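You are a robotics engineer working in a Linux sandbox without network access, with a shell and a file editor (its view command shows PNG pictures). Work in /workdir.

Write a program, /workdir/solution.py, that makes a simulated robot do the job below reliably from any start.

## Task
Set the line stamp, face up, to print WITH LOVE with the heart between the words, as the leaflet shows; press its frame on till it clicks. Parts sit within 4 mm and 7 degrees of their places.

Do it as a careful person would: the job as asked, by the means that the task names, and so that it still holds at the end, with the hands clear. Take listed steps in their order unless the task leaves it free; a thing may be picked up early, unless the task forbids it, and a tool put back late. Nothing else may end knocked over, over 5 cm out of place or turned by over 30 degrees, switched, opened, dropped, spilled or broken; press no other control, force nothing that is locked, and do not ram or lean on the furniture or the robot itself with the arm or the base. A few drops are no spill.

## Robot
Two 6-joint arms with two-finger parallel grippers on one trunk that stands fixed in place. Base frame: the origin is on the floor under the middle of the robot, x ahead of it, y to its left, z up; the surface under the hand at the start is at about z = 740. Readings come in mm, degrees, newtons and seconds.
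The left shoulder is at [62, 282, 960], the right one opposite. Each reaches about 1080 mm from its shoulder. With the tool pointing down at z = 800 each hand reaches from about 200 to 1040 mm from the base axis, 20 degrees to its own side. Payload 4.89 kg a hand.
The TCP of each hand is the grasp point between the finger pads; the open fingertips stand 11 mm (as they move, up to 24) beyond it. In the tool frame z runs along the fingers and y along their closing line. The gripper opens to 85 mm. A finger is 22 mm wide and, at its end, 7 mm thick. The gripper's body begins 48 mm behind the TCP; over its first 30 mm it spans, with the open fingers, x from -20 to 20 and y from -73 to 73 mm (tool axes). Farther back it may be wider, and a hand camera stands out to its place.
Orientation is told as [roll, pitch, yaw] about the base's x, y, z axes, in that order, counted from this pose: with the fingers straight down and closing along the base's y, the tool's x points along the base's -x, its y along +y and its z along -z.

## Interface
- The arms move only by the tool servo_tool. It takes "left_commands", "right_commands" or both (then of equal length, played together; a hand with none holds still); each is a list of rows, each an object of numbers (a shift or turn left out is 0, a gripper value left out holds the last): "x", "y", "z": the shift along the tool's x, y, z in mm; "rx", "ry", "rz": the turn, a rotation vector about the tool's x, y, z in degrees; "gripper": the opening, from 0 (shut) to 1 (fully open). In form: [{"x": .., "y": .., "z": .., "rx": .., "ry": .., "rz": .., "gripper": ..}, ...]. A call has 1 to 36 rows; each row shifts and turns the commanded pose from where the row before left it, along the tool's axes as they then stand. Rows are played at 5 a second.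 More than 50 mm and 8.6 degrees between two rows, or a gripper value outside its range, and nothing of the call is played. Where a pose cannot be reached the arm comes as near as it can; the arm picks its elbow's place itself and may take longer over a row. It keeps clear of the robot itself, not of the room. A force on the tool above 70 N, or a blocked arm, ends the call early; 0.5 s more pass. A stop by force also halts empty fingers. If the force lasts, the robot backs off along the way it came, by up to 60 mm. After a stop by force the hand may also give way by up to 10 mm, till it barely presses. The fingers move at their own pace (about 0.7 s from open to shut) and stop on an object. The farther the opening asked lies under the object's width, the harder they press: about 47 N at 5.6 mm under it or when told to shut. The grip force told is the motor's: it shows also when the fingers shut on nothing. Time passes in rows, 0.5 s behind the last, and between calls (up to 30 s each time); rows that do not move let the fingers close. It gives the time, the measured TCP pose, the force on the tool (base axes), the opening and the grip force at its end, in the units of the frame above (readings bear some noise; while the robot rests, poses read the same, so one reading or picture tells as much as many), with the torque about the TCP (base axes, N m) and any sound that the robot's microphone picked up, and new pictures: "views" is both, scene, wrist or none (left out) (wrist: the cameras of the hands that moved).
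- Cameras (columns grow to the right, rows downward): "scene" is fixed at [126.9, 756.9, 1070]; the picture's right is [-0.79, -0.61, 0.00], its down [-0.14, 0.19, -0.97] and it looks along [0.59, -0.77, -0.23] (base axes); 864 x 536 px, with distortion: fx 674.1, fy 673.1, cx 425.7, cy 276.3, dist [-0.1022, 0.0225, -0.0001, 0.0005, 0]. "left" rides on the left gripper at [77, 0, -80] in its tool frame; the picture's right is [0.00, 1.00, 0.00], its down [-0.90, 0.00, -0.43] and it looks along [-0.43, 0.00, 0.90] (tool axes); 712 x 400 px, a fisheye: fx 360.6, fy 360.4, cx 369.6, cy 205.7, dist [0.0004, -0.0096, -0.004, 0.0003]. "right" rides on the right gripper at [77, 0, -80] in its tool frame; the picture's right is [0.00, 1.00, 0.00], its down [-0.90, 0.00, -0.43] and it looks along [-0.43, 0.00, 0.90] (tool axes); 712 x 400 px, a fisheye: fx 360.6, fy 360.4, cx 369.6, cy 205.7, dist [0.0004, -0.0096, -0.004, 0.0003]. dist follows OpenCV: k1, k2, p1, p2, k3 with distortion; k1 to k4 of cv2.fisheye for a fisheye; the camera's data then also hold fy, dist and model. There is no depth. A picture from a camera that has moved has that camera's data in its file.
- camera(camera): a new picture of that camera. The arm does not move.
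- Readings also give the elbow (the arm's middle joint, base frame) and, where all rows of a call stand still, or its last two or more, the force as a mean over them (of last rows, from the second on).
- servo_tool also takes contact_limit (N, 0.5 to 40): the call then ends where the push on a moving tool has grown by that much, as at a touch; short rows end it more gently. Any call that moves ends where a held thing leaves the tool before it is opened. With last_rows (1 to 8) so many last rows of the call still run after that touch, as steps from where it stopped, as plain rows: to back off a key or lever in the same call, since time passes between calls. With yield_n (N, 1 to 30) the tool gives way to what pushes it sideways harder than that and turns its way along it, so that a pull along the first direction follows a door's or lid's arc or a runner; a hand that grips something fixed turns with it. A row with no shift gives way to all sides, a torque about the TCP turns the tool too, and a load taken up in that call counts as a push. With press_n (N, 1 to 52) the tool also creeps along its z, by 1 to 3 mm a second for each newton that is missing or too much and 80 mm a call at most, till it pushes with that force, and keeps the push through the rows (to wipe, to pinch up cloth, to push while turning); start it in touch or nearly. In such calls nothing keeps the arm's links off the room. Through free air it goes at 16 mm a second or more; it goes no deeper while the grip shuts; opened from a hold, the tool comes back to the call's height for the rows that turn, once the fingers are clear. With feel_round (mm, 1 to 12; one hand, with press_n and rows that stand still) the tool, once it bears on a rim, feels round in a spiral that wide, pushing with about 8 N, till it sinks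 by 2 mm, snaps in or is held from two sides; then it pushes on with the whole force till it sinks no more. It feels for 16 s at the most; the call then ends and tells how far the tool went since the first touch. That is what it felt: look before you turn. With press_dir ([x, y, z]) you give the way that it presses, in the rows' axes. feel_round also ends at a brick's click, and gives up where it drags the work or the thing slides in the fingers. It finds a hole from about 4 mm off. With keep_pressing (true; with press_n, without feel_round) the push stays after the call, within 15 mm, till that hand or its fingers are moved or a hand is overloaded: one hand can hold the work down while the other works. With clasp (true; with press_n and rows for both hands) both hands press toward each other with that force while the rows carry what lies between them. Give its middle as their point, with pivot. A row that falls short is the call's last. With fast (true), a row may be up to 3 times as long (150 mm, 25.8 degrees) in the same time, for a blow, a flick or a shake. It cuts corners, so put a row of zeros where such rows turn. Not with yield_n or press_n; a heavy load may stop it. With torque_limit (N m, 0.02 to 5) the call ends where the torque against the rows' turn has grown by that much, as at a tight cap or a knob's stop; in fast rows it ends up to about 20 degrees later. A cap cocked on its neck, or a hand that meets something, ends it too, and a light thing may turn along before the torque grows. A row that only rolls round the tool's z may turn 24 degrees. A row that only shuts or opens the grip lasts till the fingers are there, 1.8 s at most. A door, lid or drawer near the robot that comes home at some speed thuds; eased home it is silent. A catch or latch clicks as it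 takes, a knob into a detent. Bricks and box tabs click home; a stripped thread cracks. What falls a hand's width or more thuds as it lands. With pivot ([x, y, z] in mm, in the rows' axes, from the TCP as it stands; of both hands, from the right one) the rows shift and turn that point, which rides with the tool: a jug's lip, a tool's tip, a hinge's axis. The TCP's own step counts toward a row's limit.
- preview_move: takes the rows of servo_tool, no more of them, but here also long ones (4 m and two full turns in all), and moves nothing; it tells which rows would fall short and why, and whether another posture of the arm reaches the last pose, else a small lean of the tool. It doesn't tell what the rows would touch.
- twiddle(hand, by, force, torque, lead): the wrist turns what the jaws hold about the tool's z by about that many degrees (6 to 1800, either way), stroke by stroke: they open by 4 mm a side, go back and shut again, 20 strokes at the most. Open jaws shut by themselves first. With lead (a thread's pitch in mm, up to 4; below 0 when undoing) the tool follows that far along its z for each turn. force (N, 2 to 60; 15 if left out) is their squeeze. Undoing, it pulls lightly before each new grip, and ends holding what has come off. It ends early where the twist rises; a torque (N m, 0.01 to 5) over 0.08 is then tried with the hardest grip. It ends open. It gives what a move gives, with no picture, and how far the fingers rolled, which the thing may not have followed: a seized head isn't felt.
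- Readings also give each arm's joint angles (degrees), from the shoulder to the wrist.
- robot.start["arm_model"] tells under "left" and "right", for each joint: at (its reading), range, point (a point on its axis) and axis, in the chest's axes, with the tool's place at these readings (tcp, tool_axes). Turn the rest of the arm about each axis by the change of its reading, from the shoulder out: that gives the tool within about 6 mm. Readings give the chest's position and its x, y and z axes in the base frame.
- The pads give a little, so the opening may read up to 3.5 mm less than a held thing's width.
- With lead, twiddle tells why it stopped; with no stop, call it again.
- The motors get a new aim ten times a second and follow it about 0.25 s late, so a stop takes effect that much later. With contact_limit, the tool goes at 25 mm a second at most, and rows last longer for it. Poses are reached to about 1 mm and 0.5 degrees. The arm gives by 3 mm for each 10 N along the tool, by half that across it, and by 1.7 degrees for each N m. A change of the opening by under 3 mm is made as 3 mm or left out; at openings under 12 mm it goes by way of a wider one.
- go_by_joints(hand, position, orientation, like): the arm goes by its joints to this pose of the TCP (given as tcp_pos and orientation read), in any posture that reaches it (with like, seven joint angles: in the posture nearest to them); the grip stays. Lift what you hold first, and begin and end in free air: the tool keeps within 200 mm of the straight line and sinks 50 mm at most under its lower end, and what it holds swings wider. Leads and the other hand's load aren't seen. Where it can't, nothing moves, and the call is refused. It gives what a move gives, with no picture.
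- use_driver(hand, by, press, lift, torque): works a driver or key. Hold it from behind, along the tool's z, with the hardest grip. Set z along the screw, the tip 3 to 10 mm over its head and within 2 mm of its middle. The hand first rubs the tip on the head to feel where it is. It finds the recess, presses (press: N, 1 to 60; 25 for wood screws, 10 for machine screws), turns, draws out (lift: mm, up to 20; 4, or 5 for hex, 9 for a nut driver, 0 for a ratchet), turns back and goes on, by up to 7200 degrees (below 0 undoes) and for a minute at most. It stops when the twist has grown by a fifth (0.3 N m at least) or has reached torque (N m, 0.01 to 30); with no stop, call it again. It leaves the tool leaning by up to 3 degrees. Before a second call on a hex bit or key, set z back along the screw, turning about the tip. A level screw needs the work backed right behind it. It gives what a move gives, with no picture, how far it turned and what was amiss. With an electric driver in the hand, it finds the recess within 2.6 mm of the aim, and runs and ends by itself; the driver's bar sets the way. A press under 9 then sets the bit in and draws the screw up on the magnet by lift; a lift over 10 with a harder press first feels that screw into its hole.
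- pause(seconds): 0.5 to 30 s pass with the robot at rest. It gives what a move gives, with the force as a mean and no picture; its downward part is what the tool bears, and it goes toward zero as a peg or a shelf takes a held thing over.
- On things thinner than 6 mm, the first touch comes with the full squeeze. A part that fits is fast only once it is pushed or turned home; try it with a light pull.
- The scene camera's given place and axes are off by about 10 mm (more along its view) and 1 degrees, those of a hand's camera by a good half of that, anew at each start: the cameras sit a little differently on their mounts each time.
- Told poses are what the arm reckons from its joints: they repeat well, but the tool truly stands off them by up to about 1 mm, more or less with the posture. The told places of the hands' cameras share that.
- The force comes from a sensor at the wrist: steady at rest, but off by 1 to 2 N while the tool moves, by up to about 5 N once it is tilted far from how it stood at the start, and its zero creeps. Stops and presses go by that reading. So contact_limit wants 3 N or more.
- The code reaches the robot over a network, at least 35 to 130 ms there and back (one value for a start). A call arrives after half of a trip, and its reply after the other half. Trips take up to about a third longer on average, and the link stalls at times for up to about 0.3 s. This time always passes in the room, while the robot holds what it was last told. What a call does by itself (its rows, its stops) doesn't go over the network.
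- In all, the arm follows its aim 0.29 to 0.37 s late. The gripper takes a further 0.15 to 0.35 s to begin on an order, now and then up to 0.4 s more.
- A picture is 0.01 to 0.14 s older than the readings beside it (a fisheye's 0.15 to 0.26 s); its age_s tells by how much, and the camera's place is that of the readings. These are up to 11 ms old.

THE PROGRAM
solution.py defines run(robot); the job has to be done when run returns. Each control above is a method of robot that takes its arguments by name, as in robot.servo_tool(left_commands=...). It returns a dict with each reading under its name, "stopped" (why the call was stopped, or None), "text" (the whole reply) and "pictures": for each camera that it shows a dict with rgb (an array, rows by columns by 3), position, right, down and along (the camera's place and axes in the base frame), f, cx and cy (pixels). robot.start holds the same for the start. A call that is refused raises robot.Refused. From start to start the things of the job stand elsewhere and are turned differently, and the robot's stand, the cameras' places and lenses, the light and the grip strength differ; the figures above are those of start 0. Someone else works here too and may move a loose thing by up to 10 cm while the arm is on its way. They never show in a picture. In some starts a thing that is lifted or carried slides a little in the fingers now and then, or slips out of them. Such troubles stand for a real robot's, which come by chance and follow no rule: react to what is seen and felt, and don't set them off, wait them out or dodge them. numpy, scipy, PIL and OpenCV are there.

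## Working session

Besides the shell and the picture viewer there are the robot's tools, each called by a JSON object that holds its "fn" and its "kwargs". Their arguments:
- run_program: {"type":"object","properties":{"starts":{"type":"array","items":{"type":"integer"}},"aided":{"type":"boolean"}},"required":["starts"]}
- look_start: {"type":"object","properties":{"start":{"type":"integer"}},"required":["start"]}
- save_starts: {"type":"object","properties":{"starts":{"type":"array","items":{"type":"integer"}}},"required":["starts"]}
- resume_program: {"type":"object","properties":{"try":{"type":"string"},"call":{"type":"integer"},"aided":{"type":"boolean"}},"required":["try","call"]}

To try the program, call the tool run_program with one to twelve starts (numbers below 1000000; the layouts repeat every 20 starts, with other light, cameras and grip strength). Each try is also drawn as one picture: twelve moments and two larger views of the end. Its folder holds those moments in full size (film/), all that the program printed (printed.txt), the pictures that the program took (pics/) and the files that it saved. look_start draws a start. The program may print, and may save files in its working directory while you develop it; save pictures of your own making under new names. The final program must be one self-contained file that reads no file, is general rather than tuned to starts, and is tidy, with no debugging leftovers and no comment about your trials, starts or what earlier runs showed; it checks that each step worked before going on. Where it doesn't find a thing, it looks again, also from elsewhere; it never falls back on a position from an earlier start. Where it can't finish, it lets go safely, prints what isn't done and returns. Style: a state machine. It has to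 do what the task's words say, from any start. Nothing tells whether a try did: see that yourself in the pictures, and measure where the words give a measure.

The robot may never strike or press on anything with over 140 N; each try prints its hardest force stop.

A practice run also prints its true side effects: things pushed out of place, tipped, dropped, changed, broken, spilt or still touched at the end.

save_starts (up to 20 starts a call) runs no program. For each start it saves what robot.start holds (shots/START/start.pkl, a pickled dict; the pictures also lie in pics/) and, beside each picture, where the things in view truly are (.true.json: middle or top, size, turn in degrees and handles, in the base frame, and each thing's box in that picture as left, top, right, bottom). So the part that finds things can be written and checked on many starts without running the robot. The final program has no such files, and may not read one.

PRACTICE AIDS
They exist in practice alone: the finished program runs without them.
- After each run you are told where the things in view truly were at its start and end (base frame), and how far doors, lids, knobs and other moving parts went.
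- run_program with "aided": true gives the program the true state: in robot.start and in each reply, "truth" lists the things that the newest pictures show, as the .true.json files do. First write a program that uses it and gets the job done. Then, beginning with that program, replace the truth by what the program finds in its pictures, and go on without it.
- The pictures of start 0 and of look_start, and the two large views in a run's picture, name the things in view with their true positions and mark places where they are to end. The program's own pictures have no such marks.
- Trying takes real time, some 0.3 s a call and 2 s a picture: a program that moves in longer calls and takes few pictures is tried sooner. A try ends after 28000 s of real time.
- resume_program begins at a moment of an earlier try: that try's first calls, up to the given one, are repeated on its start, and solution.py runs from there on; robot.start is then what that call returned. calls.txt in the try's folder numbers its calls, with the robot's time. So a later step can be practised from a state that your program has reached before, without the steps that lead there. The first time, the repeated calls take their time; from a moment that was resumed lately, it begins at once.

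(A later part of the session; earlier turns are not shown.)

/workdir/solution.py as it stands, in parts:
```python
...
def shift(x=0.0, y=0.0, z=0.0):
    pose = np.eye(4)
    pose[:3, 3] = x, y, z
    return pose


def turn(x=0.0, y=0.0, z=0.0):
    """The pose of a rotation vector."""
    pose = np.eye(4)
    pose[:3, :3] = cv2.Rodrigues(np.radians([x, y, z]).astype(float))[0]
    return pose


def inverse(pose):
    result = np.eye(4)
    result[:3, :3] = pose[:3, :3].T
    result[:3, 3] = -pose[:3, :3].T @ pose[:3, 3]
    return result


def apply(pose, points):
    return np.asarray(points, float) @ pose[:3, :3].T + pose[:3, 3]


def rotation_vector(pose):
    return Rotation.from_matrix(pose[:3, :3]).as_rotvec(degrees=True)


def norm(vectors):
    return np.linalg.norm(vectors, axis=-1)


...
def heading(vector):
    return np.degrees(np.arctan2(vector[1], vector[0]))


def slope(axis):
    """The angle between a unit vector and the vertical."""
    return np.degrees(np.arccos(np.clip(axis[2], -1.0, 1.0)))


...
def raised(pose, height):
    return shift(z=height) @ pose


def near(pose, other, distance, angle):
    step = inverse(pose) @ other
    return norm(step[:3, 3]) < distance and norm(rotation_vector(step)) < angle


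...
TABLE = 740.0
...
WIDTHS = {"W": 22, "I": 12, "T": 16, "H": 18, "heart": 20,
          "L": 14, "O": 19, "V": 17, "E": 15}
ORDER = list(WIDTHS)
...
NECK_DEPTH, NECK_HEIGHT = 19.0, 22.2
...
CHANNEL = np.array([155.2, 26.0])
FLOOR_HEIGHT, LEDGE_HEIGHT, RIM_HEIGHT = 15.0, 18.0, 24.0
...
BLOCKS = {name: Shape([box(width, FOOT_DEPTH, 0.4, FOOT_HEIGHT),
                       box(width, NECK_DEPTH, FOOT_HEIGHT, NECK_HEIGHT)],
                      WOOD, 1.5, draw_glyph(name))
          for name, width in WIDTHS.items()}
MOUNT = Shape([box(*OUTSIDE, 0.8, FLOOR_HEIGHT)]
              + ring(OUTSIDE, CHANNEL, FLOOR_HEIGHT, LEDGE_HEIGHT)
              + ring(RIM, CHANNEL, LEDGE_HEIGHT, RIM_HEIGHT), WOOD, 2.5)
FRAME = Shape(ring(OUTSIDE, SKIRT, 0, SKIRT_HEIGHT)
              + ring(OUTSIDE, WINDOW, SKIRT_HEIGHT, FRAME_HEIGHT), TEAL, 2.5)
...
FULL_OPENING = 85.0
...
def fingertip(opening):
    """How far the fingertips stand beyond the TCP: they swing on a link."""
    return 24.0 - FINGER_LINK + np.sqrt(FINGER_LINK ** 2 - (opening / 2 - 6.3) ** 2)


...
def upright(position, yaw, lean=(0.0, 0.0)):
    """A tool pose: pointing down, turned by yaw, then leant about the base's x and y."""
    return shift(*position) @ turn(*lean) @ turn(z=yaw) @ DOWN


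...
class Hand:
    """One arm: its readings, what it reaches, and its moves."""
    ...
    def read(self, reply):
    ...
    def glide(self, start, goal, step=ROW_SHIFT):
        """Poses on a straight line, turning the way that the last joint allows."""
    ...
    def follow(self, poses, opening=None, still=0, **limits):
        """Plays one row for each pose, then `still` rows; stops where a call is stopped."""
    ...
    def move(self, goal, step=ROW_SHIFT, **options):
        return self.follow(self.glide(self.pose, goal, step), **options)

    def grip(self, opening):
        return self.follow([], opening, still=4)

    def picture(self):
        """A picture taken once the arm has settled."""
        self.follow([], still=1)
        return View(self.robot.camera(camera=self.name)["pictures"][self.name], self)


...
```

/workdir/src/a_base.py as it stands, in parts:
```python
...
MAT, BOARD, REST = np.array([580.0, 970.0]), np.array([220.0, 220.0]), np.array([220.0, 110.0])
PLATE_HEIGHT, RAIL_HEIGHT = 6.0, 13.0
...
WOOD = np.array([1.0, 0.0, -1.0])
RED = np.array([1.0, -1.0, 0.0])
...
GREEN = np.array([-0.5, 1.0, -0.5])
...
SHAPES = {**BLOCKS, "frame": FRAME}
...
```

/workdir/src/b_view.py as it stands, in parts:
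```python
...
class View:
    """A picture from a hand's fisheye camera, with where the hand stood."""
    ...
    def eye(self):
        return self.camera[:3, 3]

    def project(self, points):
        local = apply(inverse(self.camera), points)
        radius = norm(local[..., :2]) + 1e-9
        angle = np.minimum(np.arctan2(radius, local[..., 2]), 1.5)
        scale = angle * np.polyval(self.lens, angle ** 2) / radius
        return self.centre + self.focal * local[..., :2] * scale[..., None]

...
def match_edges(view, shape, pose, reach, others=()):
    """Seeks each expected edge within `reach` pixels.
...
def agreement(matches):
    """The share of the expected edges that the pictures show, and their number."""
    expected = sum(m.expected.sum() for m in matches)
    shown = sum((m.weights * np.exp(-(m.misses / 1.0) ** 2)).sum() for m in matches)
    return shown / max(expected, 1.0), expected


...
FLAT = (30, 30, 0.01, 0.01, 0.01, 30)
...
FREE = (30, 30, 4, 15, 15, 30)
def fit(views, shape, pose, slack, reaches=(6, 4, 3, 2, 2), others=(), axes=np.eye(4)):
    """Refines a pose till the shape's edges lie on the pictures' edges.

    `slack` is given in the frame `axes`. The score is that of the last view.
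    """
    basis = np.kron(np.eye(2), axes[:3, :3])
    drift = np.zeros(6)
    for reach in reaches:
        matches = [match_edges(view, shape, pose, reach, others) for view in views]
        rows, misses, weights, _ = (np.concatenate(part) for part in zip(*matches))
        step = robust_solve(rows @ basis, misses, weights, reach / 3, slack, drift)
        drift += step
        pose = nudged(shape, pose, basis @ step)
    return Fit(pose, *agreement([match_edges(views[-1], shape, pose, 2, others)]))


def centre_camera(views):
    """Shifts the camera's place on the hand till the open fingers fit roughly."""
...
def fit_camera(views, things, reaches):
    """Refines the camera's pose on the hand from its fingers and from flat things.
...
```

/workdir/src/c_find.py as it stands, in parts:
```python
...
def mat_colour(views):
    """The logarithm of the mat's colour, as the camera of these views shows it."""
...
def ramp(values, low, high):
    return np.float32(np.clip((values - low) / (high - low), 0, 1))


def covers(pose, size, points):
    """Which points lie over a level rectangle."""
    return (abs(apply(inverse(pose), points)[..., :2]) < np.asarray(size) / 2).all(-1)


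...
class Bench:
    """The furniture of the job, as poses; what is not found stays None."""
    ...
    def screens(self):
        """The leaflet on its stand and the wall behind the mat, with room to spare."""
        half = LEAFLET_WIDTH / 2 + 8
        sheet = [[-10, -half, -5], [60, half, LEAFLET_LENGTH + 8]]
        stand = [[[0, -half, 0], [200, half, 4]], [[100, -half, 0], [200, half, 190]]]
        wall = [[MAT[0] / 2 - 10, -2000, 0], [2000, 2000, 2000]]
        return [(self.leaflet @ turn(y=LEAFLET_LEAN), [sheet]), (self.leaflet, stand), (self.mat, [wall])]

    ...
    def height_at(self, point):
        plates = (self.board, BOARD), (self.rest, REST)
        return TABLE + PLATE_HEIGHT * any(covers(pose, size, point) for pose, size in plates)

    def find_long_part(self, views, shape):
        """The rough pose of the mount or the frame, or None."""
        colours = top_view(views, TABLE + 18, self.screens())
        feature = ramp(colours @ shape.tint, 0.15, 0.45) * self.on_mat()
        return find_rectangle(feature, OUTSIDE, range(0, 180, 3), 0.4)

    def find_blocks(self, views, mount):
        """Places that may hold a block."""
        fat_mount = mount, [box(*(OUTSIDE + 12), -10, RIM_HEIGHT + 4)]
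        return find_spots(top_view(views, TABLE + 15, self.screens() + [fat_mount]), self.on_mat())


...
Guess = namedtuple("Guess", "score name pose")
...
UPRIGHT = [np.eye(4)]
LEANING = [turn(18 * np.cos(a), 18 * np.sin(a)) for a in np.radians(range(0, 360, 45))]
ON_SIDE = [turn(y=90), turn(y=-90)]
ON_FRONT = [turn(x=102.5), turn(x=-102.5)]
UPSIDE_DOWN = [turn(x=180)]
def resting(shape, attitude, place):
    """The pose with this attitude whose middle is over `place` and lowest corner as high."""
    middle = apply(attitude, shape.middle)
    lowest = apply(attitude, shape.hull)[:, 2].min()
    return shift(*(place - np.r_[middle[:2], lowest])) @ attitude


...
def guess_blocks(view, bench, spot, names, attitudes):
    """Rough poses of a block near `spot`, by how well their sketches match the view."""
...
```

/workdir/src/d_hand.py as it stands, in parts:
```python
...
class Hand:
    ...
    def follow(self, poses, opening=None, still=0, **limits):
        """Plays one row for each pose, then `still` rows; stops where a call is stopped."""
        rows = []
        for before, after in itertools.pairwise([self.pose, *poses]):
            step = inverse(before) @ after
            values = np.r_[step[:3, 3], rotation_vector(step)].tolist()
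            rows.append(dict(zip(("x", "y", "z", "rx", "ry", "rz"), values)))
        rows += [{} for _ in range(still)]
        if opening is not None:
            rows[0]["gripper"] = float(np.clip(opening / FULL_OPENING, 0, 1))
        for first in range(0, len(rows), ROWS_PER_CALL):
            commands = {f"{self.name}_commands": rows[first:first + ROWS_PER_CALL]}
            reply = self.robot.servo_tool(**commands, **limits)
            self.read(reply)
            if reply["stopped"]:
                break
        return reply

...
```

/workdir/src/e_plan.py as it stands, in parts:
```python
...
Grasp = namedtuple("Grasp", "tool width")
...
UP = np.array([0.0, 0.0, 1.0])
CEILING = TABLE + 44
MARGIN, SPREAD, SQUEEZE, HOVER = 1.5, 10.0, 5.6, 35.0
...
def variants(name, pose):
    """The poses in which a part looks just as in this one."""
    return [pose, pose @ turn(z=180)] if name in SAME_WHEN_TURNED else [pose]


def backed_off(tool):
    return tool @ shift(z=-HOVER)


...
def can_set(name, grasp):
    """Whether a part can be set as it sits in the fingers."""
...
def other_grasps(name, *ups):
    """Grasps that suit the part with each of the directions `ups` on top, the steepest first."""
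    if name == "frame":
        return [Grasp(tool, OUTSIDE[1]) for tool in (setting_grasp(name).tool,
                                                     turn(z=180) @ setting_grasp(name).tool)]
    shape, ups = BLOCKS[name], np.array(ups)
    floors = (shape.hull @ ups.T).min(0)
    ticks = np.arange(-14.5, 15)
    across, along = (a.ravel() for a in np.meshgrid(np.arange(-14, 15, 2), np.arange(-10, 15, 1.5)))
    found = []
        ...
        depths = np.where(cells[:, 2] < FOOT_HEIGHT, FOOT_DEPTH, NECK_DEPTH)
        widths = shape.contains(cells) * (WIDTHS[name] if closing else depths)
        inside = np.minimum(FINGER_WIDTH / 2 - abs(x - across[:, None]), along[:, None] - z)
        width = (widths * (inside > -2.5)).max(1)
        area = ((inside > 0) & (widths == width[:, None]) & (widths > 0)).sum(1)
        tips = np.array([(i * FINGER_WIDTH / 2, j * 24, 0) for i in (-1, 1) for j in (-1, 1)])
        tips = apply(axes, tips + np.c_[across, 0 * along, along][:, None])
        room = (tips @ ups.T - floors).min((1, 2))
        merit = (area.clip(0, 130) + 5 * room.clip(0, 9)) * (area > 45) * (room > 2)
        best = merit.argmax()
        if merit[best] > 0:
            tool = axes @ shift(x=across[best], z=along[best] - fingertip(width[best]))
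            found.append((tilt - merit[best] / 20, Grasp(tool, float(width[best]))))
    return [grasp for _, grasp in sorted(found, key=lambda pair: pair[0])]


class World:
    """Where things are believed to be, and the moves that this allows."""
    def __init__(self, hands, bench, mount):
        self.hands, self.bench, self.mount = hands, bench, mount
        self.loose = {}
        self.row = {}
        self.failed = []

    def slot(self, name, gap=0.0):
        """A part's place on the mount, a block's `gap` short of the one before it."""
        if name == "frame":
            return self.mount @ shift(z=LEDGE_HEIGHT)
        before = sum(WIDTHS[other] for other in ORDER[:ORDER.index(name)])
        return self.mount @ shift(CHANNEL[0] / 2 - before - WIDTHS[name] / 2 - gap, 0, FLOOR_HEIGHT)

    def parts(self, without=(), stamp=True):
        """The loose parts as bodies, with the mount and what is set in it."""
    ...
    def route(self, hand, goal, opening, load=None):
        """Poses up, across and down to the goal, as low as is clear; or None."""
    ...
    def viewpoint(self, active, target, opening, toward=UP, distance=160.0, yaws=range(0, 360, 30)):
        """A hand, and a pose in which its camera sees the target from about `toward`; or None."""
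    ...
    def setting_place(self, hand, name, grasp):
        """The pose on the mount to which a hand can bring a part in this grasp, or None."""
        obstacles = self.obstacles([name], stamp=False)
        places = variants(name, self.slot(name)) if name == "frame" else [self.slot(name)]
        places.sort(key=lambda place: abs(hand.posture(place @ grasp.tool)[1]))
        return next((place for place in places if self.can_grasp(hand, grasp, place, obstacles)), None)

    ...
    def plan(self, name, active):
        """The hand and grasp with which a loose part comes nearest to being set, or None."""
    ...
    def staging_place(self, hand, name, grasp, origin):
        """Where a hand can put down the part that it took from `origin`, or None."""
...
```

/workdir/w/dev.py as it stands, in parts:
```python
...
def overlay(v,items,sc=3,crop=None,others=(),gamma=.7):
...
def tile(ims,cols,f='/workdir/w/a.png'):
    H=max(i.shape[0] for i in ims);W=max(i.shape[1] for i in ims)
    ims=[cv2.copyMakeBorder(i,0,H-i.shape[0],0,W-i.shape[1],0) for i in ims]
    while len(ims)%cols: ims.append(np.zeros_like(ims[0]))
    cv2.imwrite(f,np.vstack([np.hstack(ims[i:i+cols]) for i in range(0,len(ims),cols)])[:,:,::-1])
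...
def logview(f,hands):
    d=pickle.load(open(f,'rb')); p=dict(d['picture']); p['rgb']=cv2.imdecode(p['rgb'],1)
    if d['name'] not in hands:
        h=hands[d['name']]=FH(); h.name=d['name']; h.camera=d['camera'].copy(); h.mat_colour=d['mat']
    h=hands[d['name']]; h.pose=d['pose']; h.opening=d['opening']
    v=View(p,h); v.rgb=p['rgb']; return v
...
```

```bash
cd /workdir; python - <<'EOF'
s=open('/workdir/src/e_plan.py').read()
old=s[s.index("        merit = (area.clip(0, 130)"):s.index("    return [grasp for _, grasp in sorted(found")]
new='''        sound = (area > 45) & (room > 2)
        merit = area.clip(0, 130) + 5 * room.clip(0, 9)
        choices = merit, 20 * room + merit, merit + 10 * across, merit - 10 * across
        for best in {np.where(sound, choice, -np.inf).argmax() for choice in choices if sound.any()}:
            tool = axes @ shift(x=across[best], z=along[best] - fingertip(width[best]))
            found.append((tilt - merit[best] / 3, Grasp(tool, float(width[best]))))
'''
s=s.replace(old,new).replace("on top, the steepest first.","on top, the best first.")
s=s.replace('''        self.row = {}
''','''        self.row = {}
''')
open('/workdir/src/e_plan.py','w').write(s)
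s=open('/workdir/src/c_find.py').read()
s+='''

GOOD, FAIR = 0.55, 0.4


def best_fit(views, shape, poses, slack, **options):
    """The first good fit from these rough poses, else the best one."""
    best = None
    for pose in poses:
        found = fit(views, shape, pose, slack, **options)
        best = found if best is None or found.score > best.score else best
        if best.score > GOOD + 0.05:
            break
    return best


def fit_block(views, bench, name, pose, others):
    """A loose block's pose; where it rests flat on a face, exactly so."""
    shape = BLOCKS[name]
    free = fit(views, shape, pose, FREE, others=others)
    middle = apply(free.pose, shape.middle)
    attitude = max(UPRIGHT + ON_SIDE + UPSIDE_DOWN, key=lambda a: a[2, :3] @ free.pose[2, :3])
    yaw = heading((free.pose @ inverse(attitude))[:3, 0])
    flat = resting(shape, turn(z=yaw) @ attitude, np.r_[middle[:2], bench.height_at(middle)])
    if not near(flat, free.pose, 6, 9):
        return free
    flat = fit(views, shape, flat, FLAT, (4, 3, 2), others)
    return flat if flat.score > free.score - 0.06 else free


def read_block(views, bench, spot, names, attitudes, others):
    """The name and pose of the block near `spot` that fits the views best."""
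    results, tried = [], Counter()
    for guess in guess_blocks(views[-1], bench, spot, names, attitudes):
        if tried.total() == 6 * len(views) or guess.score < 0.45:
            break
        if tried[guess.name] < 2 * len(views):
            tried[guess.name] += 1
            found = fit_block(views, bench, guess.name, guess.pose, others)
            results.append(Guess(found.score, guess.name, found.pose))
    return sorted(results, key=lambda guess: -guess.score)
'''
open('/workdir/src/c_find.py','w').write(s)
s=open('/workdir/src/b_view.py').read()
s=s.replace("    `slack` is given in the frame `axes`. The score is that of the last view.\n","    `slack` is given in the frame `axes`.\n")
s=s.replace("*agreement([match_edges(views[-1], shape, pose, 2, others)]))","*agreement([match_edges(view, shape, pose, 2, others) for view in views]))")
open('/workdir/src/b_view.py','w').write(s)
EOF
python w/t15.py 3 10 14 16
cat > src/f_job.py <<'EOF'


# -------------------------------------------------------------------- the job

OVERVIEW = [(520, 360), (740, 360), (740, 140), (520, 100)]
OVERVIEW_HEIGHT = 1060.0
NARROW = NECK_DEPTH + SPREAD
IN_HAND = (4, 0.5, 2, 0.5, 10, 0.5)
NUDGED = (3, 3, 0.01, 0.01, 0.01, 0.3)
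GAP, TOUCH = 3.0, 5.0


class GiveUp(Exception):
    """The job cannot be finished."""


class Setback(Exception):
    """A move did not go as planned; the job goes on from what is then seen and felt."""


class Job:
    """The state machine. Each state does one step, checks it and returns the next state."""

    def __init__(self, robot):
        self.robot = robot
        self.hands = [Hand(robot, name) for name in ("left", "right")]
        self.hand = self.world = None
        self.spots = []
        self.name = self.plan = self.grasp = self.origin = self.place = None
        self.tries = Counter()

    def run(self):
        state = self.survey
        while state is not None:
            try:
                state = state()
            except Setback:
                state = self.recover

    # ---- shared steps

    def count(self, what, limit):
        """Counts a try and returns how many went before it."""
        self.tries[what] += 1
        if self.tries[what] > limit:
            raise GiveUp(f"{what}: no success in {limit} tries")
        return self.tries[what] - 1

    def load(self):
        return None if self.grasp is None else apply(inverse(self.grasp.tool), SHAPES[self.name].hull)

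    def held_pose(self):
        return self.hand.pose @ inverse(self.grasp.tool)

    def holds(self):
        return self.hand.squeeze > 8 and self.hand.opening > self.grasp.width - SQUEEZE + 1

    def travel(self, hand, goal, opening=None):
        """Brings a hand to a pose, after the other one has made room."""
        if hand is not self.hand:
            self.park()
            self.hand = hand
        if self.world is None:
            poses = hand.glide(hand.pose, goal)
        else:
            poses = self.world.route(hand, goal, max(opening or 0, hand.opening), self.load())
        if poses is None or hand.follow(poses, opening, still=1)["stopped"] or not near(hand.pose, goal, 6, 3):
            if self.world is not None and (self.grasp is None or self.holds()):
                self.world.failed.append((hand, goal))
            raise Setback

    def park(self):
        if self.hand is not None and not near(self.hand.pose, self.hand.rest, 20, 10):
            self.travel(self.hand, self.hand.rest)

    def look(self, target, opening=NARROW, **wishes):
        """A view of a point, or None where no hand gets one."""
        choice = self.world.viewpoint(self.hand, target, opening, **wishes)
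        if choice is None:
            return None
        self.travel(*choice, opening)
        return self.hand.picture()

    def bring(self, pose, step, limit=TOUCH):
        """Moves the held part toward a pose, gently; tells whether it touched something."""
        reply = self.hand.move(pose @ self.grasp.tool, step, contact_limit=limit)
        if not self.holds():
            raise Setback
        return bool(reply["stopped"])

    def let_go(self):
        """Opens the fingers a little and draws them back; returns where the part was left."""
        pose, opening, self.grasp = self.held_pose(), self.grasp.width + SPREAD, None
        self.hand.grip(opening)
        self.hand.move(backed_off(self.hand.pose), 12)
        return pose

    def see_held(self, view, others):
        """Updates the grasp from a view; tells whether the part was seen in the fingers."""
        shape, pose = SHAPES[self.name], self.held_pose()
        about = view.tool @ shift(z=15)
        slides = [(0, 0, 0), *itertools.product((0, -4, 4), (0, 5), (0, -15, 15))]
        poses = [about @ shift(x, 0, z) @ turn(y=angle) @ inverse(about) @ pose for x, z, angle in slides]
        found = best_fit([view], shape, poses, IN_HAND, others=others, axes=view.tool)
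        if found.score > FAIR:
            self.grasp = Grasp(inverse(found.pose) @ view.tool, self.grasp.width)
        return found.score > FAIR

    def see_mount(self, view, slack, reaches=(6, 4, 3, 2, 2)):
        """Updates the mount's pose from a view; tells whether it was seen."""
        others = self.world.parts(["mount"])
        if self.grasp is not None:
            others.append((self.held_pose(), SHAPES[self.name].boxes))
        poses = [self.world.mount @ shift(y=y) for y in (0, -3, 3)]
        found = best_fit([view], MOUNT, poses, slack, reaches=reaches, others=others)
        if found.score > FAIR:
            self.world.mount = found.pose
        return found.score > FAIR

    # ---- finding things

    def survey(self):
        """Looks over the whole bench with both cameras, each time from other places."""
        round_ = self.count("finding all parts", 12)
        offset = np.array([-25 * (round_ % 3), 40 * ((round_ + 1) % 3 - 1)])
        if self.world is None:
            for hand in self.hands:
                hand.move(shift(z=max(0, OVERVIEW_HEIGHT - hand.pose[2, 3])) @ hand.pose, opening=FULL_OPENING)
            self.hand = self.hands[1]
        views = []
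        for hand in self.hands:
            own = []
            for x, y in OVERVIEW + offset:
                self.travel(hand, upright((x, y * hand.side, OVERVIEW_HEIGHT), 0, (0, 8)), FULL_OPENING)
                own.append(hand.picture())
            if not hand.calibrated:
                centre_camera(own)
                fit_camera(own, [], (4, 3, 2, 2))
                hand.mat_colour = mat_colour(own)
            views += own
        bench = Bench(views) if self.world is None else self.world.bench
        if bench.rest is None:
            return self.survey
        mount, frame = (bench.find_long_part(views, shape) for shape in (MOUNT, FRAME))
        if mount is None or frame is None:
            return self.survey
        frame = raised(frame, RAIL_HEIGHT * covers(bench.rest, REST, frame[:3, 3]))
        things = []
        for shape, pose in ((MOUNT, mount), (FRAME, frame)):
            poses = [pose @ shift(y=y) for y in (0, -3, 3)]
            things.append((shape, best_fit(views, shape, poses, FLAT, others=bench.screens()).pose))
        for hand in self.hands:
            if not hand.calibrated:
                fit_camera([view for view in views if view.hand is hand], things, (4, 3, 2, 2, 2))
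                hand.calibrated = True
        mount, frame = (fit(views, *thing, FLAT, (3, 2, 2), bench.screens()).pose for thing in things)
        if self.world is None:
            self.world = World(self.hands, bench, np.eye(4))
        world = self.world
        world.mount = max(mount, mount @ turn(z=180), key=lambda pose: pose[:3, 0] @ world.mount[:3, 0])
        self.spots = list(bench.find_blocks(views, mount))
        for name, pose in list(world.loose.items()):
            middle = apply(pose, SHAPES[name].middle)
            unclaimed = [spot for spot in self.spots if norm(spot - middle) > 18]
            if len(unclaimed) == len(self.spots):
                del world.loose[name]
            self.spots = unclaimed
        world.loose["frame"] = frame
        return self.identify

    def identify(self):
        """Reads the block at the next spot, from a second side unless it is plain to see."""
        world = self.world
        names = [name for name in ORDER if name not in world.row]
        if not self.spots or all(name in world.loose for name in names):
            self.spots = []
            return self.choose
        spot, others = self.spots.pop(0), world.bench.screens() + world.parts(world.loose)
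        views = [self.look(spot)]
        if views[0] is None:
            return self.identify
        found = read_block(views, world.bench, spot, names, UPRIGHT, others)
        if not found or found[0].score < GOOD or slope(found[0].pose[:3, 2]) > 1:
            attitudes = UPRIGHT + LEANING + ON_SIDE + ON_FRONT + UPSIDE_DOWN
            found = read_block(views, world.bench, spot, names, attitudes, others)
            if not found:
                return self.identify
            _, name, pose = found[0]
            spot, side = apply(pose, BLOCKS[name].middle), pose[:3, 2] * (1, 1, 0) + 1e-6
            view = self.look(spot, toward=(UP + side / norm(side)) / np.sqrt(2))
            if view is not None:
                found = read_block(views + [view], world.bench, spot, names, attitudes, others)
        if found and found[0].score > FAIR:
            best = max(found, key=lambda guess: guess.score + 0.08 * (guess.name not in world.loose))
            world.loose[best.name] = best.pose
        return self.identify

    # ---- fetching a part

    def choose(self):
        """Takes the next part in the leaflet's order and plans how to grasp it."""
        self.name = next((name for name in ORDER if name not in self.world.row), "frame")
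        if self.name not in self.world.loose:
            return self.survey
        self.count(f"fetching {self.name}", 20)
        self.plan = self.world.plan(self.name, self.hand)
        if self.plan is None:
            raise GiveUp(f"no way to grasp {self.name}")
        return self.approach

    def approach(self):
        """Hovers over the part and looks whether it still lies as it did."""
        world, (hand, grasp) = self.world, self.plan
        known = world.loose[self.name]
        self.travel(hand, backed_off(known @ grasp.tool), grasp.width + SPREAD)
        view, others = hand.picture(), world.parts([self.name])
        if self.name == "frame":
            found = best_fit([view], FRAME, [known @ shift(y=y) for y in (0, -3, 3)], FLAT, others=others)
        else:
            found = fit_block([view], world.bench, self.name, known, others)
        if found.score < FAIR:
            return self.lost(known)
        world.loose[self.name] = found.pose
        return self.pick if near(found.pose, known, 5, 6) else self.choose

    def lost(self, pose):
        """Forgets where the part in work is; it is sought first where it was last."""
        self.world.loose.pop(self.name, None)
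        self.spots = [] if self.name == "frame" else [np.r_[pose[:2, 3], TABLE + 15]]
        return self.identify

    def pick(self):
        """Goes down round the part, shuts the fingers and lifts."""
        hand, grasp = self.plan
        self.origin = self.world.loose[self.name]
        tool = self.origin @ grasp.tool
        hand.move(tool @ shift(z=-HOVER + 8))
        if hand.move(tool, 4, contact_limit=TOUCH + 2)["stopped"] and not near(hand.pose, tool, 1.5, 2):
            hand.move(backed_off(tool), 12)
            self.world.failed.append((hand, tool))
            return self.lost(self.origin)
        hand.grip(grasp.width - SQUEEZE)
        self.grasp = Grasp(inverse(self.origin) @ hand.pose, grasp.width)
        del self.world.loose[self.name]
        if self.holds():
            hand.move(raised(hand.pose, CEILING + 4 - apply(self.origin, SHAPES[self.name].hull)[:, 2].min()), 12)
        return self.inspect

    def inspect(self):
        """Looks how the part sits in the fingers, and picks the place to bring it to."""
        world, hand = self.world, self.hand
        if not self.holds():
            raise Setback
        seen = self.see_held(hand.picture(), [])
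        for pose in variants(self.name, self.held_pose()) if seen else []:
            grasp = Grasp(inverse(pose) @ hand.pose, self.grasp.width)
            self.place = world.setting_place(hand, self.name, grasp) if can_set(self.name, grasp) else None
            if self.place is not None:
                self.grasp = grasp
                return self.carry
        self.place = world.staging_place(hand, self.name, self.grasp, self.origin)
        if self.place is None:
            self.place = self.origin
        return self.put_down

    def put_down(self):
        """Stands the part on a free spot, to be taken anew."""
        self.travel(self.hand, raised(self.place, 36) @ self.grasp.tool)
        if not self.bring(raised(self.place, 5), 4):
            self.bring(raised(self.place, -4), 1, 4)
        pose = self.let_go()
        if self.name == "frame":
            self.world.loose["frame"] = self.place
            return self.choose
        return self.lost(pose)

    def recover(self):
        """After a slip or a stopped move: goes on with what the fingers hold, or seeks it."""
        self.count("getting over slips and stopped moves", 40)
        if self.grasp is None:
            return self.survey if self.world is None else self.identify
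        if self.holds():
            return self.inspect
        return self.lost(self.let_go())

    # ---- setting a block

    def carry(self):
        """Brings the part over its place and looks at both together."""
        world = self.world
        if self.name == "frame":
            return self.carry_frame
        self.count(f"setting {self.name}", 8)
        self.travel(self.hand, raised(self.aim(GAP), 32) @ self.grasp.tool)
        view = self.hand.picture()
        if not (self.see_held(view, []) and self.see_mount(view, NUDGED)):
            raise GiveUp("mount not seen")
        if not can_set(self.name, self.grasp):
            return self.inspect
        return self.insert

    def aim(self, gap):
        """The held block's place, `gap` from the block before; E's gap is what the others leave."""
        return self.world.slot(self.name, gap)

    def insert(self):
        """Lowers the block into the channel and slides it up to the one before."""
        world, rim = self.world, RIM_HEIGHT - FLOOR_HEIGHT
        last = self.name == ORDER[-1]
        play = CHANNEL[0] - sum(WIDTHS.values())
        self.bring(raised(self.aim(GAP), 28), 4)
        touched = self.bring(raised(self.aim(GAP), rim + 3), 3)
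        for attempt in range(0 if touched else 4):
            view = self.hand.picture()
            self.see_held(view, world.parts())
            self.see_mount(view, NUDGED, (4, 3, 2, 2))
            gap = play / 2 if last else GAP
            aside = (0, 0, 0.4, -0.4)[attempt]
            self.bring(raised(self.aim(gap) @ shift(y=aside), rim + 1.5), 3)
            self.bring(raised(self.aim(gap) @ shift(y=aside), 2), 1)
            if self.held_pose()[2, 3] < self.aim(0)[2, 3] + rim - 4:
                sunk = inverse(self.aim(0)) @ self.held_pose()
                aside = sunk[1, 3]
                if not last:
                    self.bring(self.aim(-1.0) @ shift(0, aside, 2), 1)
                self.bring(raised(self.held_pose(), -5), 1, 4)
                self.let_go()
                return self.check_block
            self.hand.move(raised(self.hand.pose, rim + 3 + self.aim(0)[2, 3] - self.held_pose()[2, 3]))
        self.hand.move(raised(self.hand.pose, 25), 12)
        return self.inspect

    def check_block(self):
        """Looks whether the block stands on the channel's floor, in its place."""
        world, shape = self.world, BLOCKS[self.name]
        self.hand.move(self.hand.pose @ shift(x=20))
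        view = self.hand.picture()
        others = world.parts()
        world.row[self.name] = inverse(world.mount) @ world.slot(self.name)
        self.see_mount(view, NUDGED)
        found = fit([view], shape, world.slot(self.name), FREE, others=others)
        offset = inverse(world.slot(self.name)) @ found.pose
        if found.score < FAIR or not near(offset, np.eye(4), 3.5, 5):
            del world.row[self.name]
            return self.lost(found.pose)
        return self.choose

    def carry_frame(self):
        return None


def run(robot):
    Job(robot).run()
EOF
cat > w/devlog.py <<'EOF'


# ---- dev only: keeps every view, logs states, fits and moves
import pickle as _pickle, time as _time
np.set_printoptions(precision=2, suppress=True, linewidth=200)
_LOG = {"n": 0, "f": open("log.txt", "w"), "truth": {}, "t": 0}
def _log(*a): print(*a, file=_LOG["f"], flush=True)
def _p(P): return np.r_[P[:3, 3], heading(P[:3, 0]), slope(P[:3, 2])].round(1)
_view_init = View.__init__
def _logged_view(self, picture, hand):
    _view_init(self, picture, hand)
    self.number = _LOG["n"] = _LOG["n"] + 1
    job = _LOG["job"]; w = job.world
    _pickle.dump(dict(picture={k: (cv2.imencode('.png', v)[1] if k == 'rgb' else v) for k, v in picture.items()}, name=hand.name, pose=hand.pose, opening=hand.opening,
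                      camera=hand.camera, mat=hand.mat_colour, part=job.name, grasp=job.grasp and tuple(job.grasp), truth=dict(_LOG["truth"]), state=_LOG.get("state"),
                      world=w and dict(mount=w.mount, loose=dict(w.loose), row=dict(w.row), bench=w.bench.__dict__)), open(f"v{self.number:03d}.pkl", "wb"))
    _log("   view", self.number, hand.name)
View.__init__ = _logged_view
_follow = Hand.follow
def _logged_follow(self, poses, opening=None, still=0, **limits):
    r = _follow(self, poses, opening, still, **limits)
    _LOG["t"] = r["t"]
    for t in r.get("truth") or []: _LOG["truth"][t["name"]] = t
    snd = r.get("sound") or r.get("sounds")
    if poses or opening is not None or snd:
        err = (lambda e: np.r_[e[:3, 3], rotation_vector(e)].round(2))(inverse(poses[-1]) @ self.pose) if poses else ""
        _log("   mv", self.name[0], len(poses), self.pose[:3, 3].round(1), "err", err, "op %.1f sq %.0f" % (self.opening, self.squeeze), "F", self.force.round(1), limits.get("contact_limit", ""), r["stopped"] or "", snd or "")
    return r
Hand.follow = _logged_follow
def _wrap_fit(name):
    inner = globals()[name]
    def wrapped(*a, **k):
        _LOG["depth"] = _LOG.get("depth", 0) + 1
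        r = inner(*a, **k); _LOG["depth"] -= 1
        if _LOG["depth"] == 0:
            if name == "read_block": _log("   read", [(g.name, round(float(g.score), 2), round(float(slope(g.pose[:3, 2])))) for g in r[:5]], _p(r[0].pose) if r else "")
            else:
                shape = a[2] if name == "fit_block" else next((k for k, v in {**SHAPES, "mount": MOUNT}.items() if v is a[1]), "?")
                start = a[3] if name == "fit_block" else a[2][0] if name == "best_fit" else a[2]
                e = inverse(start) @ r.pose
                _log("   fit", shape, "%.2f/%d" % (r.score, r.seen), _p(r.pose), "moved", np.r_[e[:3, 3], rotation_vector(e)].round(2))
        return r
    globals()[name] = wrapped
for _n in ("fit", "best_fit", "fit_block", "read_block"): _wrap_fit(_n)
def _wrap_state(name):
    inner = getattr(Job, name)
    def wrapped(self):
        _LOG["job"] = self; _LOG["state"] = name
        _log(name.upper(), self.name, "t=%.0f cpu=%.0f" % (_LOG["t"], _time.process_time()))
        return inner(self)
    setattr(Job, name, wrapped)
for _n, _f in list(vars(Job).items()):
    if callable(_f) and _f.__code__.co_argcount == 1 and _n not in ("run", "load", "held_pose", "holds", "park", "let_go"): _wrap_state(_n)
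EOF
cat > w/build.sh <<'EOF'
cd /workdir; cat src/[a-y]_*.py w/devlog.py "$@" > solution.py; python -c "import ast;ast.parse(open('/workdir/solution.py').read())"
EOF
cat > w/only_id.py <<'EOF'
Job.choose = lambda self: print({k: _p(v).tolist() for k, v in self.world.loose.items() if slope(v[:3, 2]) > 1}, len(self.world.loose))
EOF
sh w/build.sh w/only_id.py
```

```text
3 W:l I:l T:l H:l heart:l L:l O:l V:FAIL E:l frame:r 1s
10 W:l I:l[15/15 w12]l T:l H:l[0/0 w19]r[45/45 w19]r heart:r L:r O:r V:r E:r frame:r 2s
14 W:l I:l[0/0 w19]r[45/45 w19]r T:l[0/0 w19]l H:l heart:r L:r O:r V:r E:r frame:r 2s
16 W:l I:l T:l[0/0 w16]l H:l[0/0 w19]r[45/45 w19]r heart:r L:l O:l V:l[30/30 w19]l E:l frame:r 2s
```

{"fn": "run_program", "kwargs": {"starts": [3,16], "aided": true}}

```text
start 3: the program crashed; ended at 2 s after 1 calls; force stops 0; side effects: none; picture: runs/009_start3/film.png
truly, at the start (base frame, mm): stamp mount middle [692.0, -26.0, 752.0], turned -88.0 degrees; letter w type block middle [622.0, 276.0, 758.0], turned -125.0 degrees; letter i type block middle [566.0, -50.0, 752.0], turned -76.0 degrees; letter t type block middle [527.0, 227.0, 756.0], turned 138.0 degrees; letter h type block middle [665.0, 109.0, 752.0], turned 146.0 degrees; heart type block middle [509.0, -59.0, 752.0], turned -152.0 degrees; letter l type block middle [688.0, 235.0, 758.0], turned -22.0 degrees; letter o type block middle [579.0, 15.0, 752.0], turned 51.0 degrees; letter v type block middle [778.0, 165.0, 748.0], turned 33.0 degrees; letter e type block middle [703.0, 314.0, 758.0], turned 115.0 degrees; stamp frame middle [695.0, -369.0, 757.0], turned -90.0 degrees; type board middle [645.0, 247.0, 743.0], turned -90.0 degrees; frame rest middle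 [695.0, -369.0, 746.0], turned -90.0 degrees; line stamp leaflet middle [903.0, -64.0, 873.0], turned -86.0 degrees
truly, at the end (base frame, mm): stamp mount middle [692.0, -26.0, 752.0], turned -88.0 degrees; letter w type block middle [622.0, 276.0, 758.0], turned -125.0 degrees; letter i type block middle [566.0, -50.0, 752.0], turned -76.0 degrees; letter t type block middle [527.0, 227.0, 756.0], turned 138.0 degrees; letter h type block middle [665.0, 109.0, 752.0], turned 146.0 degrees; heart type block middle [509.0, -59.0, 752.0], turned -152.0 degrees; letter l type block middle [688.0, 235.0, 758.0], turned -22.0 degrees; letter o type block middle [579.0, 15.0, 752.0], turned 51.0 degrees; letter v type block middle [778.0, 165.0, 748.0], turned 33.0 degrees; letter e type block middle [703.0, 314.0, 758.0], turned 115.0 degrees; stamp frame middle [695.0, -369.0, 757.0], turned -90.0 degrees; type board middle [645.0, 247.0, 743.0], turned -90.0 degrees; frame rest middle [695.0, -369.0, 746.0], turned -90.0 degrees; line stamp leaflet middle [903.0, -64.0, 873.0], turned -86.0 degrees
Traceback (most recent call last):
  File "solution.py", line 1474, in run
    Job(robot).run()
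    ~~~~~~~~~~~~~~^^
  File "solution.py", line 1157, in run
    state = state()
  File "solution.py", line 1524, in wrapped
    return inner(self)
  File "solution.py", line 1249, in survey
    hand.move(shift(z=max(0, OVERVIEW_HEIGHT - hand.pose[2, 3])) @ hand.pose, opening=FULL_OPENING)
    ~~~~~~~~~^^^^^^^^^^^^^^^^^^^^^^^^^^^^^^^^^^^^^^^^^^^^^^^^^^^^^^^^^^^^^^^^^^^^^^^^^^^^^^^^^^^^^^
  File "solution.py", line 857, in move
    return self.follow(self.glide(self.pose, goal, step), **options)
           ~~~~~~~~~~~^^^^^^^^^^^^^^^^^^^^^^^^^^^^^^^^^^^^^^^^^^^^^^
  File "solution.py", line 1495, in _logged_follow
    r = _follow(self, poses, opening, still, **limits)
  File "solution.py", line 847, in follow
    rows[0]["gripper"] = float(np.clip(opening / FULL_OPENING, 0, 1))
    ~~~~^^^
IndexError: list index out of range

start 16: the program crashed; ended at 1 s after 1 calls; force stops 0; side effects: none; picture: runs/009_start16/film.png
truly, at the start (base frame, mm): stamp mount middle [727.0, -133.0, 752.0], turned 17.0 degrees; letter w type block middle [735.0, 91.0, 758.0], turned 7.0 degrees; letter i type block middle [583.0, 140.0, 752.0], turned 33.0 degrees; letter t type block middle [915.0, 87.0, 752.0], turned 58.0 degrees; letter h type block middle [792.0, 278.0, 749.0], turned 121.0 degrees; heart type block middle [791.0, -244.0, 752.0], turned 117.0 degrees; letter l type block middle [731.0, 206.0, 758.0], turned 77.0 degrees; letter o type block middle [624.0, 239.0, 755.0], turned 114.0 degrees; letter v type block middle [1012.0, 156.0, 752.0], turned 23.0 degrees; letter e type block middle [801.0, 179.0, 758.0], turned -102.0 degrees; stamp frame middle [737.0, -486.0, 757.0], turned -61.0 degrees; type board middle [745.0, 147.0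, 743.0], turned -90.0 degrees; frame rest middle [737.0, -486.0, 746.0], turned -61.0 degrees
truly, at the end (base frame, mm): stamp mount middle [727.0, -133.0, 752.0], turned 17.0 degrees; letter w type block middle [735.0, 91.0, 758.0], turned 7.0 degrees; letter i type block middle [583.0, 140.0, 752.0], turned 33.0 degrees; letter t type block middle [915.0, 87.0, 752.0], turned 58.0 degrees; letter h type block middle [792.0, 278.0, 749.0], turned 121.0 degrees; heart type block middle [791.0, -244.0, 752.0], turned 117.0 degrees; letter l type block middle [731.0, 206.0, 758.0], turned 77.0 degrees; letter o type block middle [624.0, 239.0, 755.0], turned 114.0 degrees; letter v type block middle [1012.0, 156.0, 752.0], turned 23.0 degrees; letter e type block middle [801.0, 179.0, 758.0], turned -102.0 degrees; stamp frame middle [737.0, -486.0, 757.0], turned -61.0 degrees; type board middle [745.0, 147.0, 743.0], turned -90.0 degrees; frame rest middle [737.0, -486.0, 746.0], turned -61.0 degrees
Traceback (most recent call last):
  File "solution.py", line 1474, in run
    Job(robot).run()
    ~~~~~~~~~~~~~~^^
  File "solution.py", line 1157, in run
    state = state()
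  File "solution.py", line 1524, in wrapped
    return inner(self)
  File "solution.py", line 1249, in survey
    hand.move(shift(z=max(0, OVERVIEW_HEIGHT - hand.pose[2, 3])) @ hand.pose, opening=FULL_OPENING)
    ~~~~~~~~~^^^^^^^^^^^^^^^^^^^^^^^^^^^^^^^^^^^^^^^^^^^^^^^^^^^^^^^^^^^^^^^^^^^^^^^^^^^^^^^^^^^^^^
  File "solution.py", line 857, in move
    return self.follow(self.glide(self.pose, goal, step), **options)
           ~~~~~~~~~~~^^^^^^^^^^^^^^^^^^^^^^^^^^^^^^^^^^^^^^^^^^^^^^
  File "solution.py", line 1495, in _logged_follow
    r = _follow(self, poses, opening, still, **limits)
  File "solution.py", line 847, in follow
    rows[0]["gripper"] = float(np.clip(opening / FULL_OPENING, 0, 1))
    ~~~~^^^
IndexError: list index out of range
```

```bash
cd /workdir; python - <<'EOF'
s=open('/workdir/src/d_hand.py').read()
s=s.replace("        rows += [{} for _ in range(still)]\n","        rows += [{} for _ in range(still if rows else max(still, 1))]\n")
open('/workdir/src/d_hand.py','w').write(s)
EOF
sh w/build.sh w/only_id.py; wc -l src/*.py
```

```text
  246 src/a_base.py
  251 src/b_view.py
  236 src/c_find.py
  132 src/d_hand.py
  256 src/e_plan.py
  353 src/f_job.py
 1474 total
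```

{"fn": "run_program", "kwargs": {"starts": [3], "aided": true}}

```text
start 3: the program ran to its end; ended at 152 s after 75 calls; force stops 0; side effects: none; picture: runs/010_start3/film.png
truly, at the start (base frame, mm): stamp mount middle [692.0, -26.0, 752.0], turned -88.0 degrees; letter w type block middle [622.0, 276.0, 758.0], turned -125.0 degrees; letter i type block middle [566.0, -50.0, 752.0], turned -76.0 degrees; letter t type block middle [527.0, 227.0, 756.0], turned 138.0 degrees; letter h type block middle [665.0, 109.0, 752.0], turned 146.0 degrees; heart type block middle [509.0, -59.0, 752.0], turned -152.0 degrees; letter l type block middle [688.0, 235.0, 758.0], turned -22.0 degrees; letter o type block middle [579.0, 15.0, 752.0], turned 51.0 degrees; letter v type block middle [778.0, 165.0, 748.0], turned 33.0 degrees; letter e type block middle [703.0, 314.0, 758.0], turned 115.0 degrees; stamp frame middle [695.0, -369.0, 757.0], turned -90.0 degrees; type board middle [645.0, 247.0, 743.0], turned -90.0 degrees; frame rest middle [695.0, -369.0, 746.0], turned -90.0 degrees; line stamp leaflet middle [903.0, -64.0, 873.0], turned -86.0 degrees
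truly, at the end (base frame, mm): stamp mount middle [692.0, -26.0, 752.0], turned -88.0 degrees; letter w type block middle [622.0, 276.0, 758.0], turned -125.0 degrees; letter i type block middle [566.0, -50.0, 752.0], turned -76.0 degrees; letter t type block middle [527.0, 227.0, 756.0], turned 138.0 degrees; letter h type block middle [665.0, 109.0, 752.0], turned 146.0 degrees; heart type block middle [509.0, -59.0, 752.0], turned -152.0 degrees; letter l type block middle [688.0, 235.0, 758.0], turned -22.0 degrees; letter o type block middle [579.0, 15.0, 752.0], turned 51.0 degrees; letter v type block middle [778.0, 165.0, 748.0], turned 33.0 degrees; letter e type block middle [703.0, 314.0, 758.0], turned 115.0 degrees; stamp frame middle [695.0, -369.0, 757.0], turned -90.0 degrees; frame rest middle [695.0, -369.0, 746.0], turned -90.0 degrees; end wall middle [675.0, -727.0, 783.0], turned -90.0 degrees; pen divider middle [675.0, -771.0, 779.0], turned -90.0 degrees; front panel middle [583.0, -758.0, 779.0], turned 90.0 degrees; panel rack middle [638.0, -837.0, 746.0], turned -90.0 degrees
{'E': [768.4, 157.1, 747.5, 170.2, 90.0], 'T': [530.7, 225.9, 745.2, 138.1, 20.0], 'I': [565.5, -51.4, 740.2, -76.3, 1.0]} 9
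```

```bash
cd /workdir; grep -v " mv " runs/010_start3/log.txt | cut -c1-200
```

```text
SURVEY None t=0 cpu=0
   view 1 left
   view 2 left
   view 3 left
   view 4 left
   view 5 right
   view 6 right
   view 7 right
   view 8 right
   fit mount 0.58/4865 [695.  -26.7 740.   91.7   0. ] moved [ 0.8  -0.04  0.01 -0.   -0.   -1.33]
   fit frame 0.57/2426 [ 697.4 -369.5  753.    90.     0. ] moved [0.48 0.12 0.01 0.   0.   0.04]
   fit mount 0.71/4720 [690.5 -26.7 740.   91.9   0. ] moved [ 0.15  4.46  0.   -0.   -0.    0.21]
   fit frame 0.82/2286 [ 693.  -369.9  753.    89.9    0. ] moved [-0.42  4.41  0.   -0.   -0.   -0.18]
IDENTIFY None t=34 cpu=12
   view 9 right
   read [('W', 0.87, 0), ('W', 0.87, 0), ('heart', 0.59, 0), ('E', 0.33, 1), ('T', 0.31, 0)] [ 621.9  275.5  745.7 -124.5    0. ]
IDENTIFY None t=49 cpu=12
   view 10 right
   read [('E', 0.79, 0), ('E', 0.79, 0), ('L', 0.67, 2), ('L', 0.67, 2), ('I', 0.55, 0)] [703.2 314.2 745.7 115.    0. ]
IDENTIFY None t=54 cpu=13
   view 11 right
   read [('heart', 0.72, 0), ('heart', 0.72, 0), ('V', 0.4, 0), ('V', 0.4, 0), ('T', 0.39, 7)] [ 508.7  -59.9  739.7 -151.7    0. ]
IDENTIFY None t=59 cpu=14
   view 12 right
   read [('L', 0.84, 0), ('L', 0.84, 0), ('E', 0.59, 2), ('E', 0.58, 3), ('I', 0.53, 0)] [688.2 234.6 745.7 -21.8   0. ]
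IDENTIFY None t=63 cpu=14
   view 13 right
   read [('T', 0.47, 2), ('L', 0.42, 9), ('V', 0.41, 3), ('T', 0.4, 3), ('L', 0.4, 9)] [527.7 229.5 733.4 -40.1   1.7]
   read [('T', 0.74, 21), ('T', 0.64, 21), ('L', 0.51, 21), ('V', 0.5, 104), ('I', 0.44, 21)] [531.3 226.3 742.5 137.6  21. ]
   view 14 right
   read [('T', 0.67, 20), ('T', 0.67, 20), ('T', 0.67, 20), ('T', 0.67, 20), ('I', 0.44, 20)] [530.7 225.9 745.2 138.1  20. ]
IDENTIFY None t=74 cpu=23
   view 15 right
   read [('H', 0.8, 0), ('H', 0.8, 0), ('E', 0.6, 0), ('V', 0.55, 0), ('V', 0.54, 0)] [664.9 108.2 739.7 145.9   0. ]
IDENTIFY None t=81 cpu=24
   view 16 right
   read [('O', 0.76, 0), ('O', 0.75, 0), ('L', 0.47, 0), ('H', 0.44, 0), ('H', 0.44, 0)] [578.5  14.3 739.7  50.9   0. ]
IDENTIFY None t=84 cpu=24
   view 17 right
   read [('I', 0.82, 2), ('I', 0.82, 2), ('T', 0.52, 6), ('L', 0.5, 0), ('L', 0.47, 0)] [565.6 -51.8 738.3 103.7   2. ]
   read [('I', 0.82, 2), ('I', 0.82, 2), ('T', 0.52, 6), ('L', 0.5, 0), ('L', 0.47, 0)] [565.6 -51.8 738.3 103.7   2. ]
   view 18 right
   read [('I', 0.71, 1), ('I', 0.7, 1), ('I', 0.62, 0), ('I', 0.62, 0), ('E', 0.42, 0)] [565.5 -51.4 740.2 -76.3   1. ]
IDENTIFY None t=97 cpu=34
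   view 19 right
   read [('T', 0.32, 3), ('T', 0.27, 3), ('L', 0.26, 4), ('L', 0.25, 4), ('I', 0.17, 8)] [776.3 165.3 755.4 127.6   2.7]
   read [('L', 0.52, 96), ('E', 0.52, 96), ('E', 0.51, 96), ('L', 0.48, 95), ('I', 0.17, 98)] [768.1 158.7 762.2 127.5  95.7]
   view 20 right
   read [('E', 0.68, 90), ('I', 0.67, 89), ('I', 0.67, 89), ('L', 0.62, 90), ('L', 0.6, 81)] [768.4 157.1 747.5 170.2  90. ]
IDENTIFY None t=112 cpu=42
IDENTIFY None t=112 cpu=42
   view 21 right
   read [] 
   read [] 
IDENTIFY None t=122 cpu=46
   view 22 left
   read [] 
   read [] 
IDENTIFY None t=136 cpu=50
   view 23 right
   read [] 
   read [] 
IDENTIFY None t=152 cpu=54
```

```bash
cd /workdir; cat >> w/dev.py <<'EOF'
def runview(run,n):
    f=glob.glob(f'/workdir/runs/{run:03d}_*/v{n:03d}.pkl')[0] if isinstance(run,int) else f'/workdir/runs/{run}/v{n:03d}.pkl'
    v=logview(f,{}); v.d=pickle.load(open(f,'rb')); w=v.d['world']
    if w:
        b=Bench.__new__(Bench); b.__dict__=w['bench']; v.world=World([],b,w['mount']); v.world.loose=w['loose']; v.world.row=w['row']
    return v
def crop(v,point,items=(),r=60,sc=4,gamma=.7):
    return overlay(v,list(items),sc,(v.project(np.asarray(point,float)),r),gamma=gamma)
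EOF
cat > w/t17.py <<'EOF'
exec(open('/workdir/w/dev.py').read())
ims=[]; spot=np.array([778,165,750.])
for n in (19,20):
    v=runview(10,n); ims.append(crop(v,spot,r=50))
    c=np.log(v.image+8)-v.hand.mat_colour
    v.image=np.float32(np.dstack([(c@WOOD)*300,c@GREEN*-700,c@RED*255]).clip(0,255)); ims.append(crop(v,spot,r=50,gamma=1))
    v.image=np.float32(np.dstack([ramp(c@WOOD,.15,.4)*ramp(c@GREEN,0,-.1),ramp(c@RED,.5,.8),0*c[...,0]])*255); ims.append(crop(v,spot,r=50,gamma=1))
tile(ims,3)
EOF
python w/t17.py && echo ok
```

```text
ok
```

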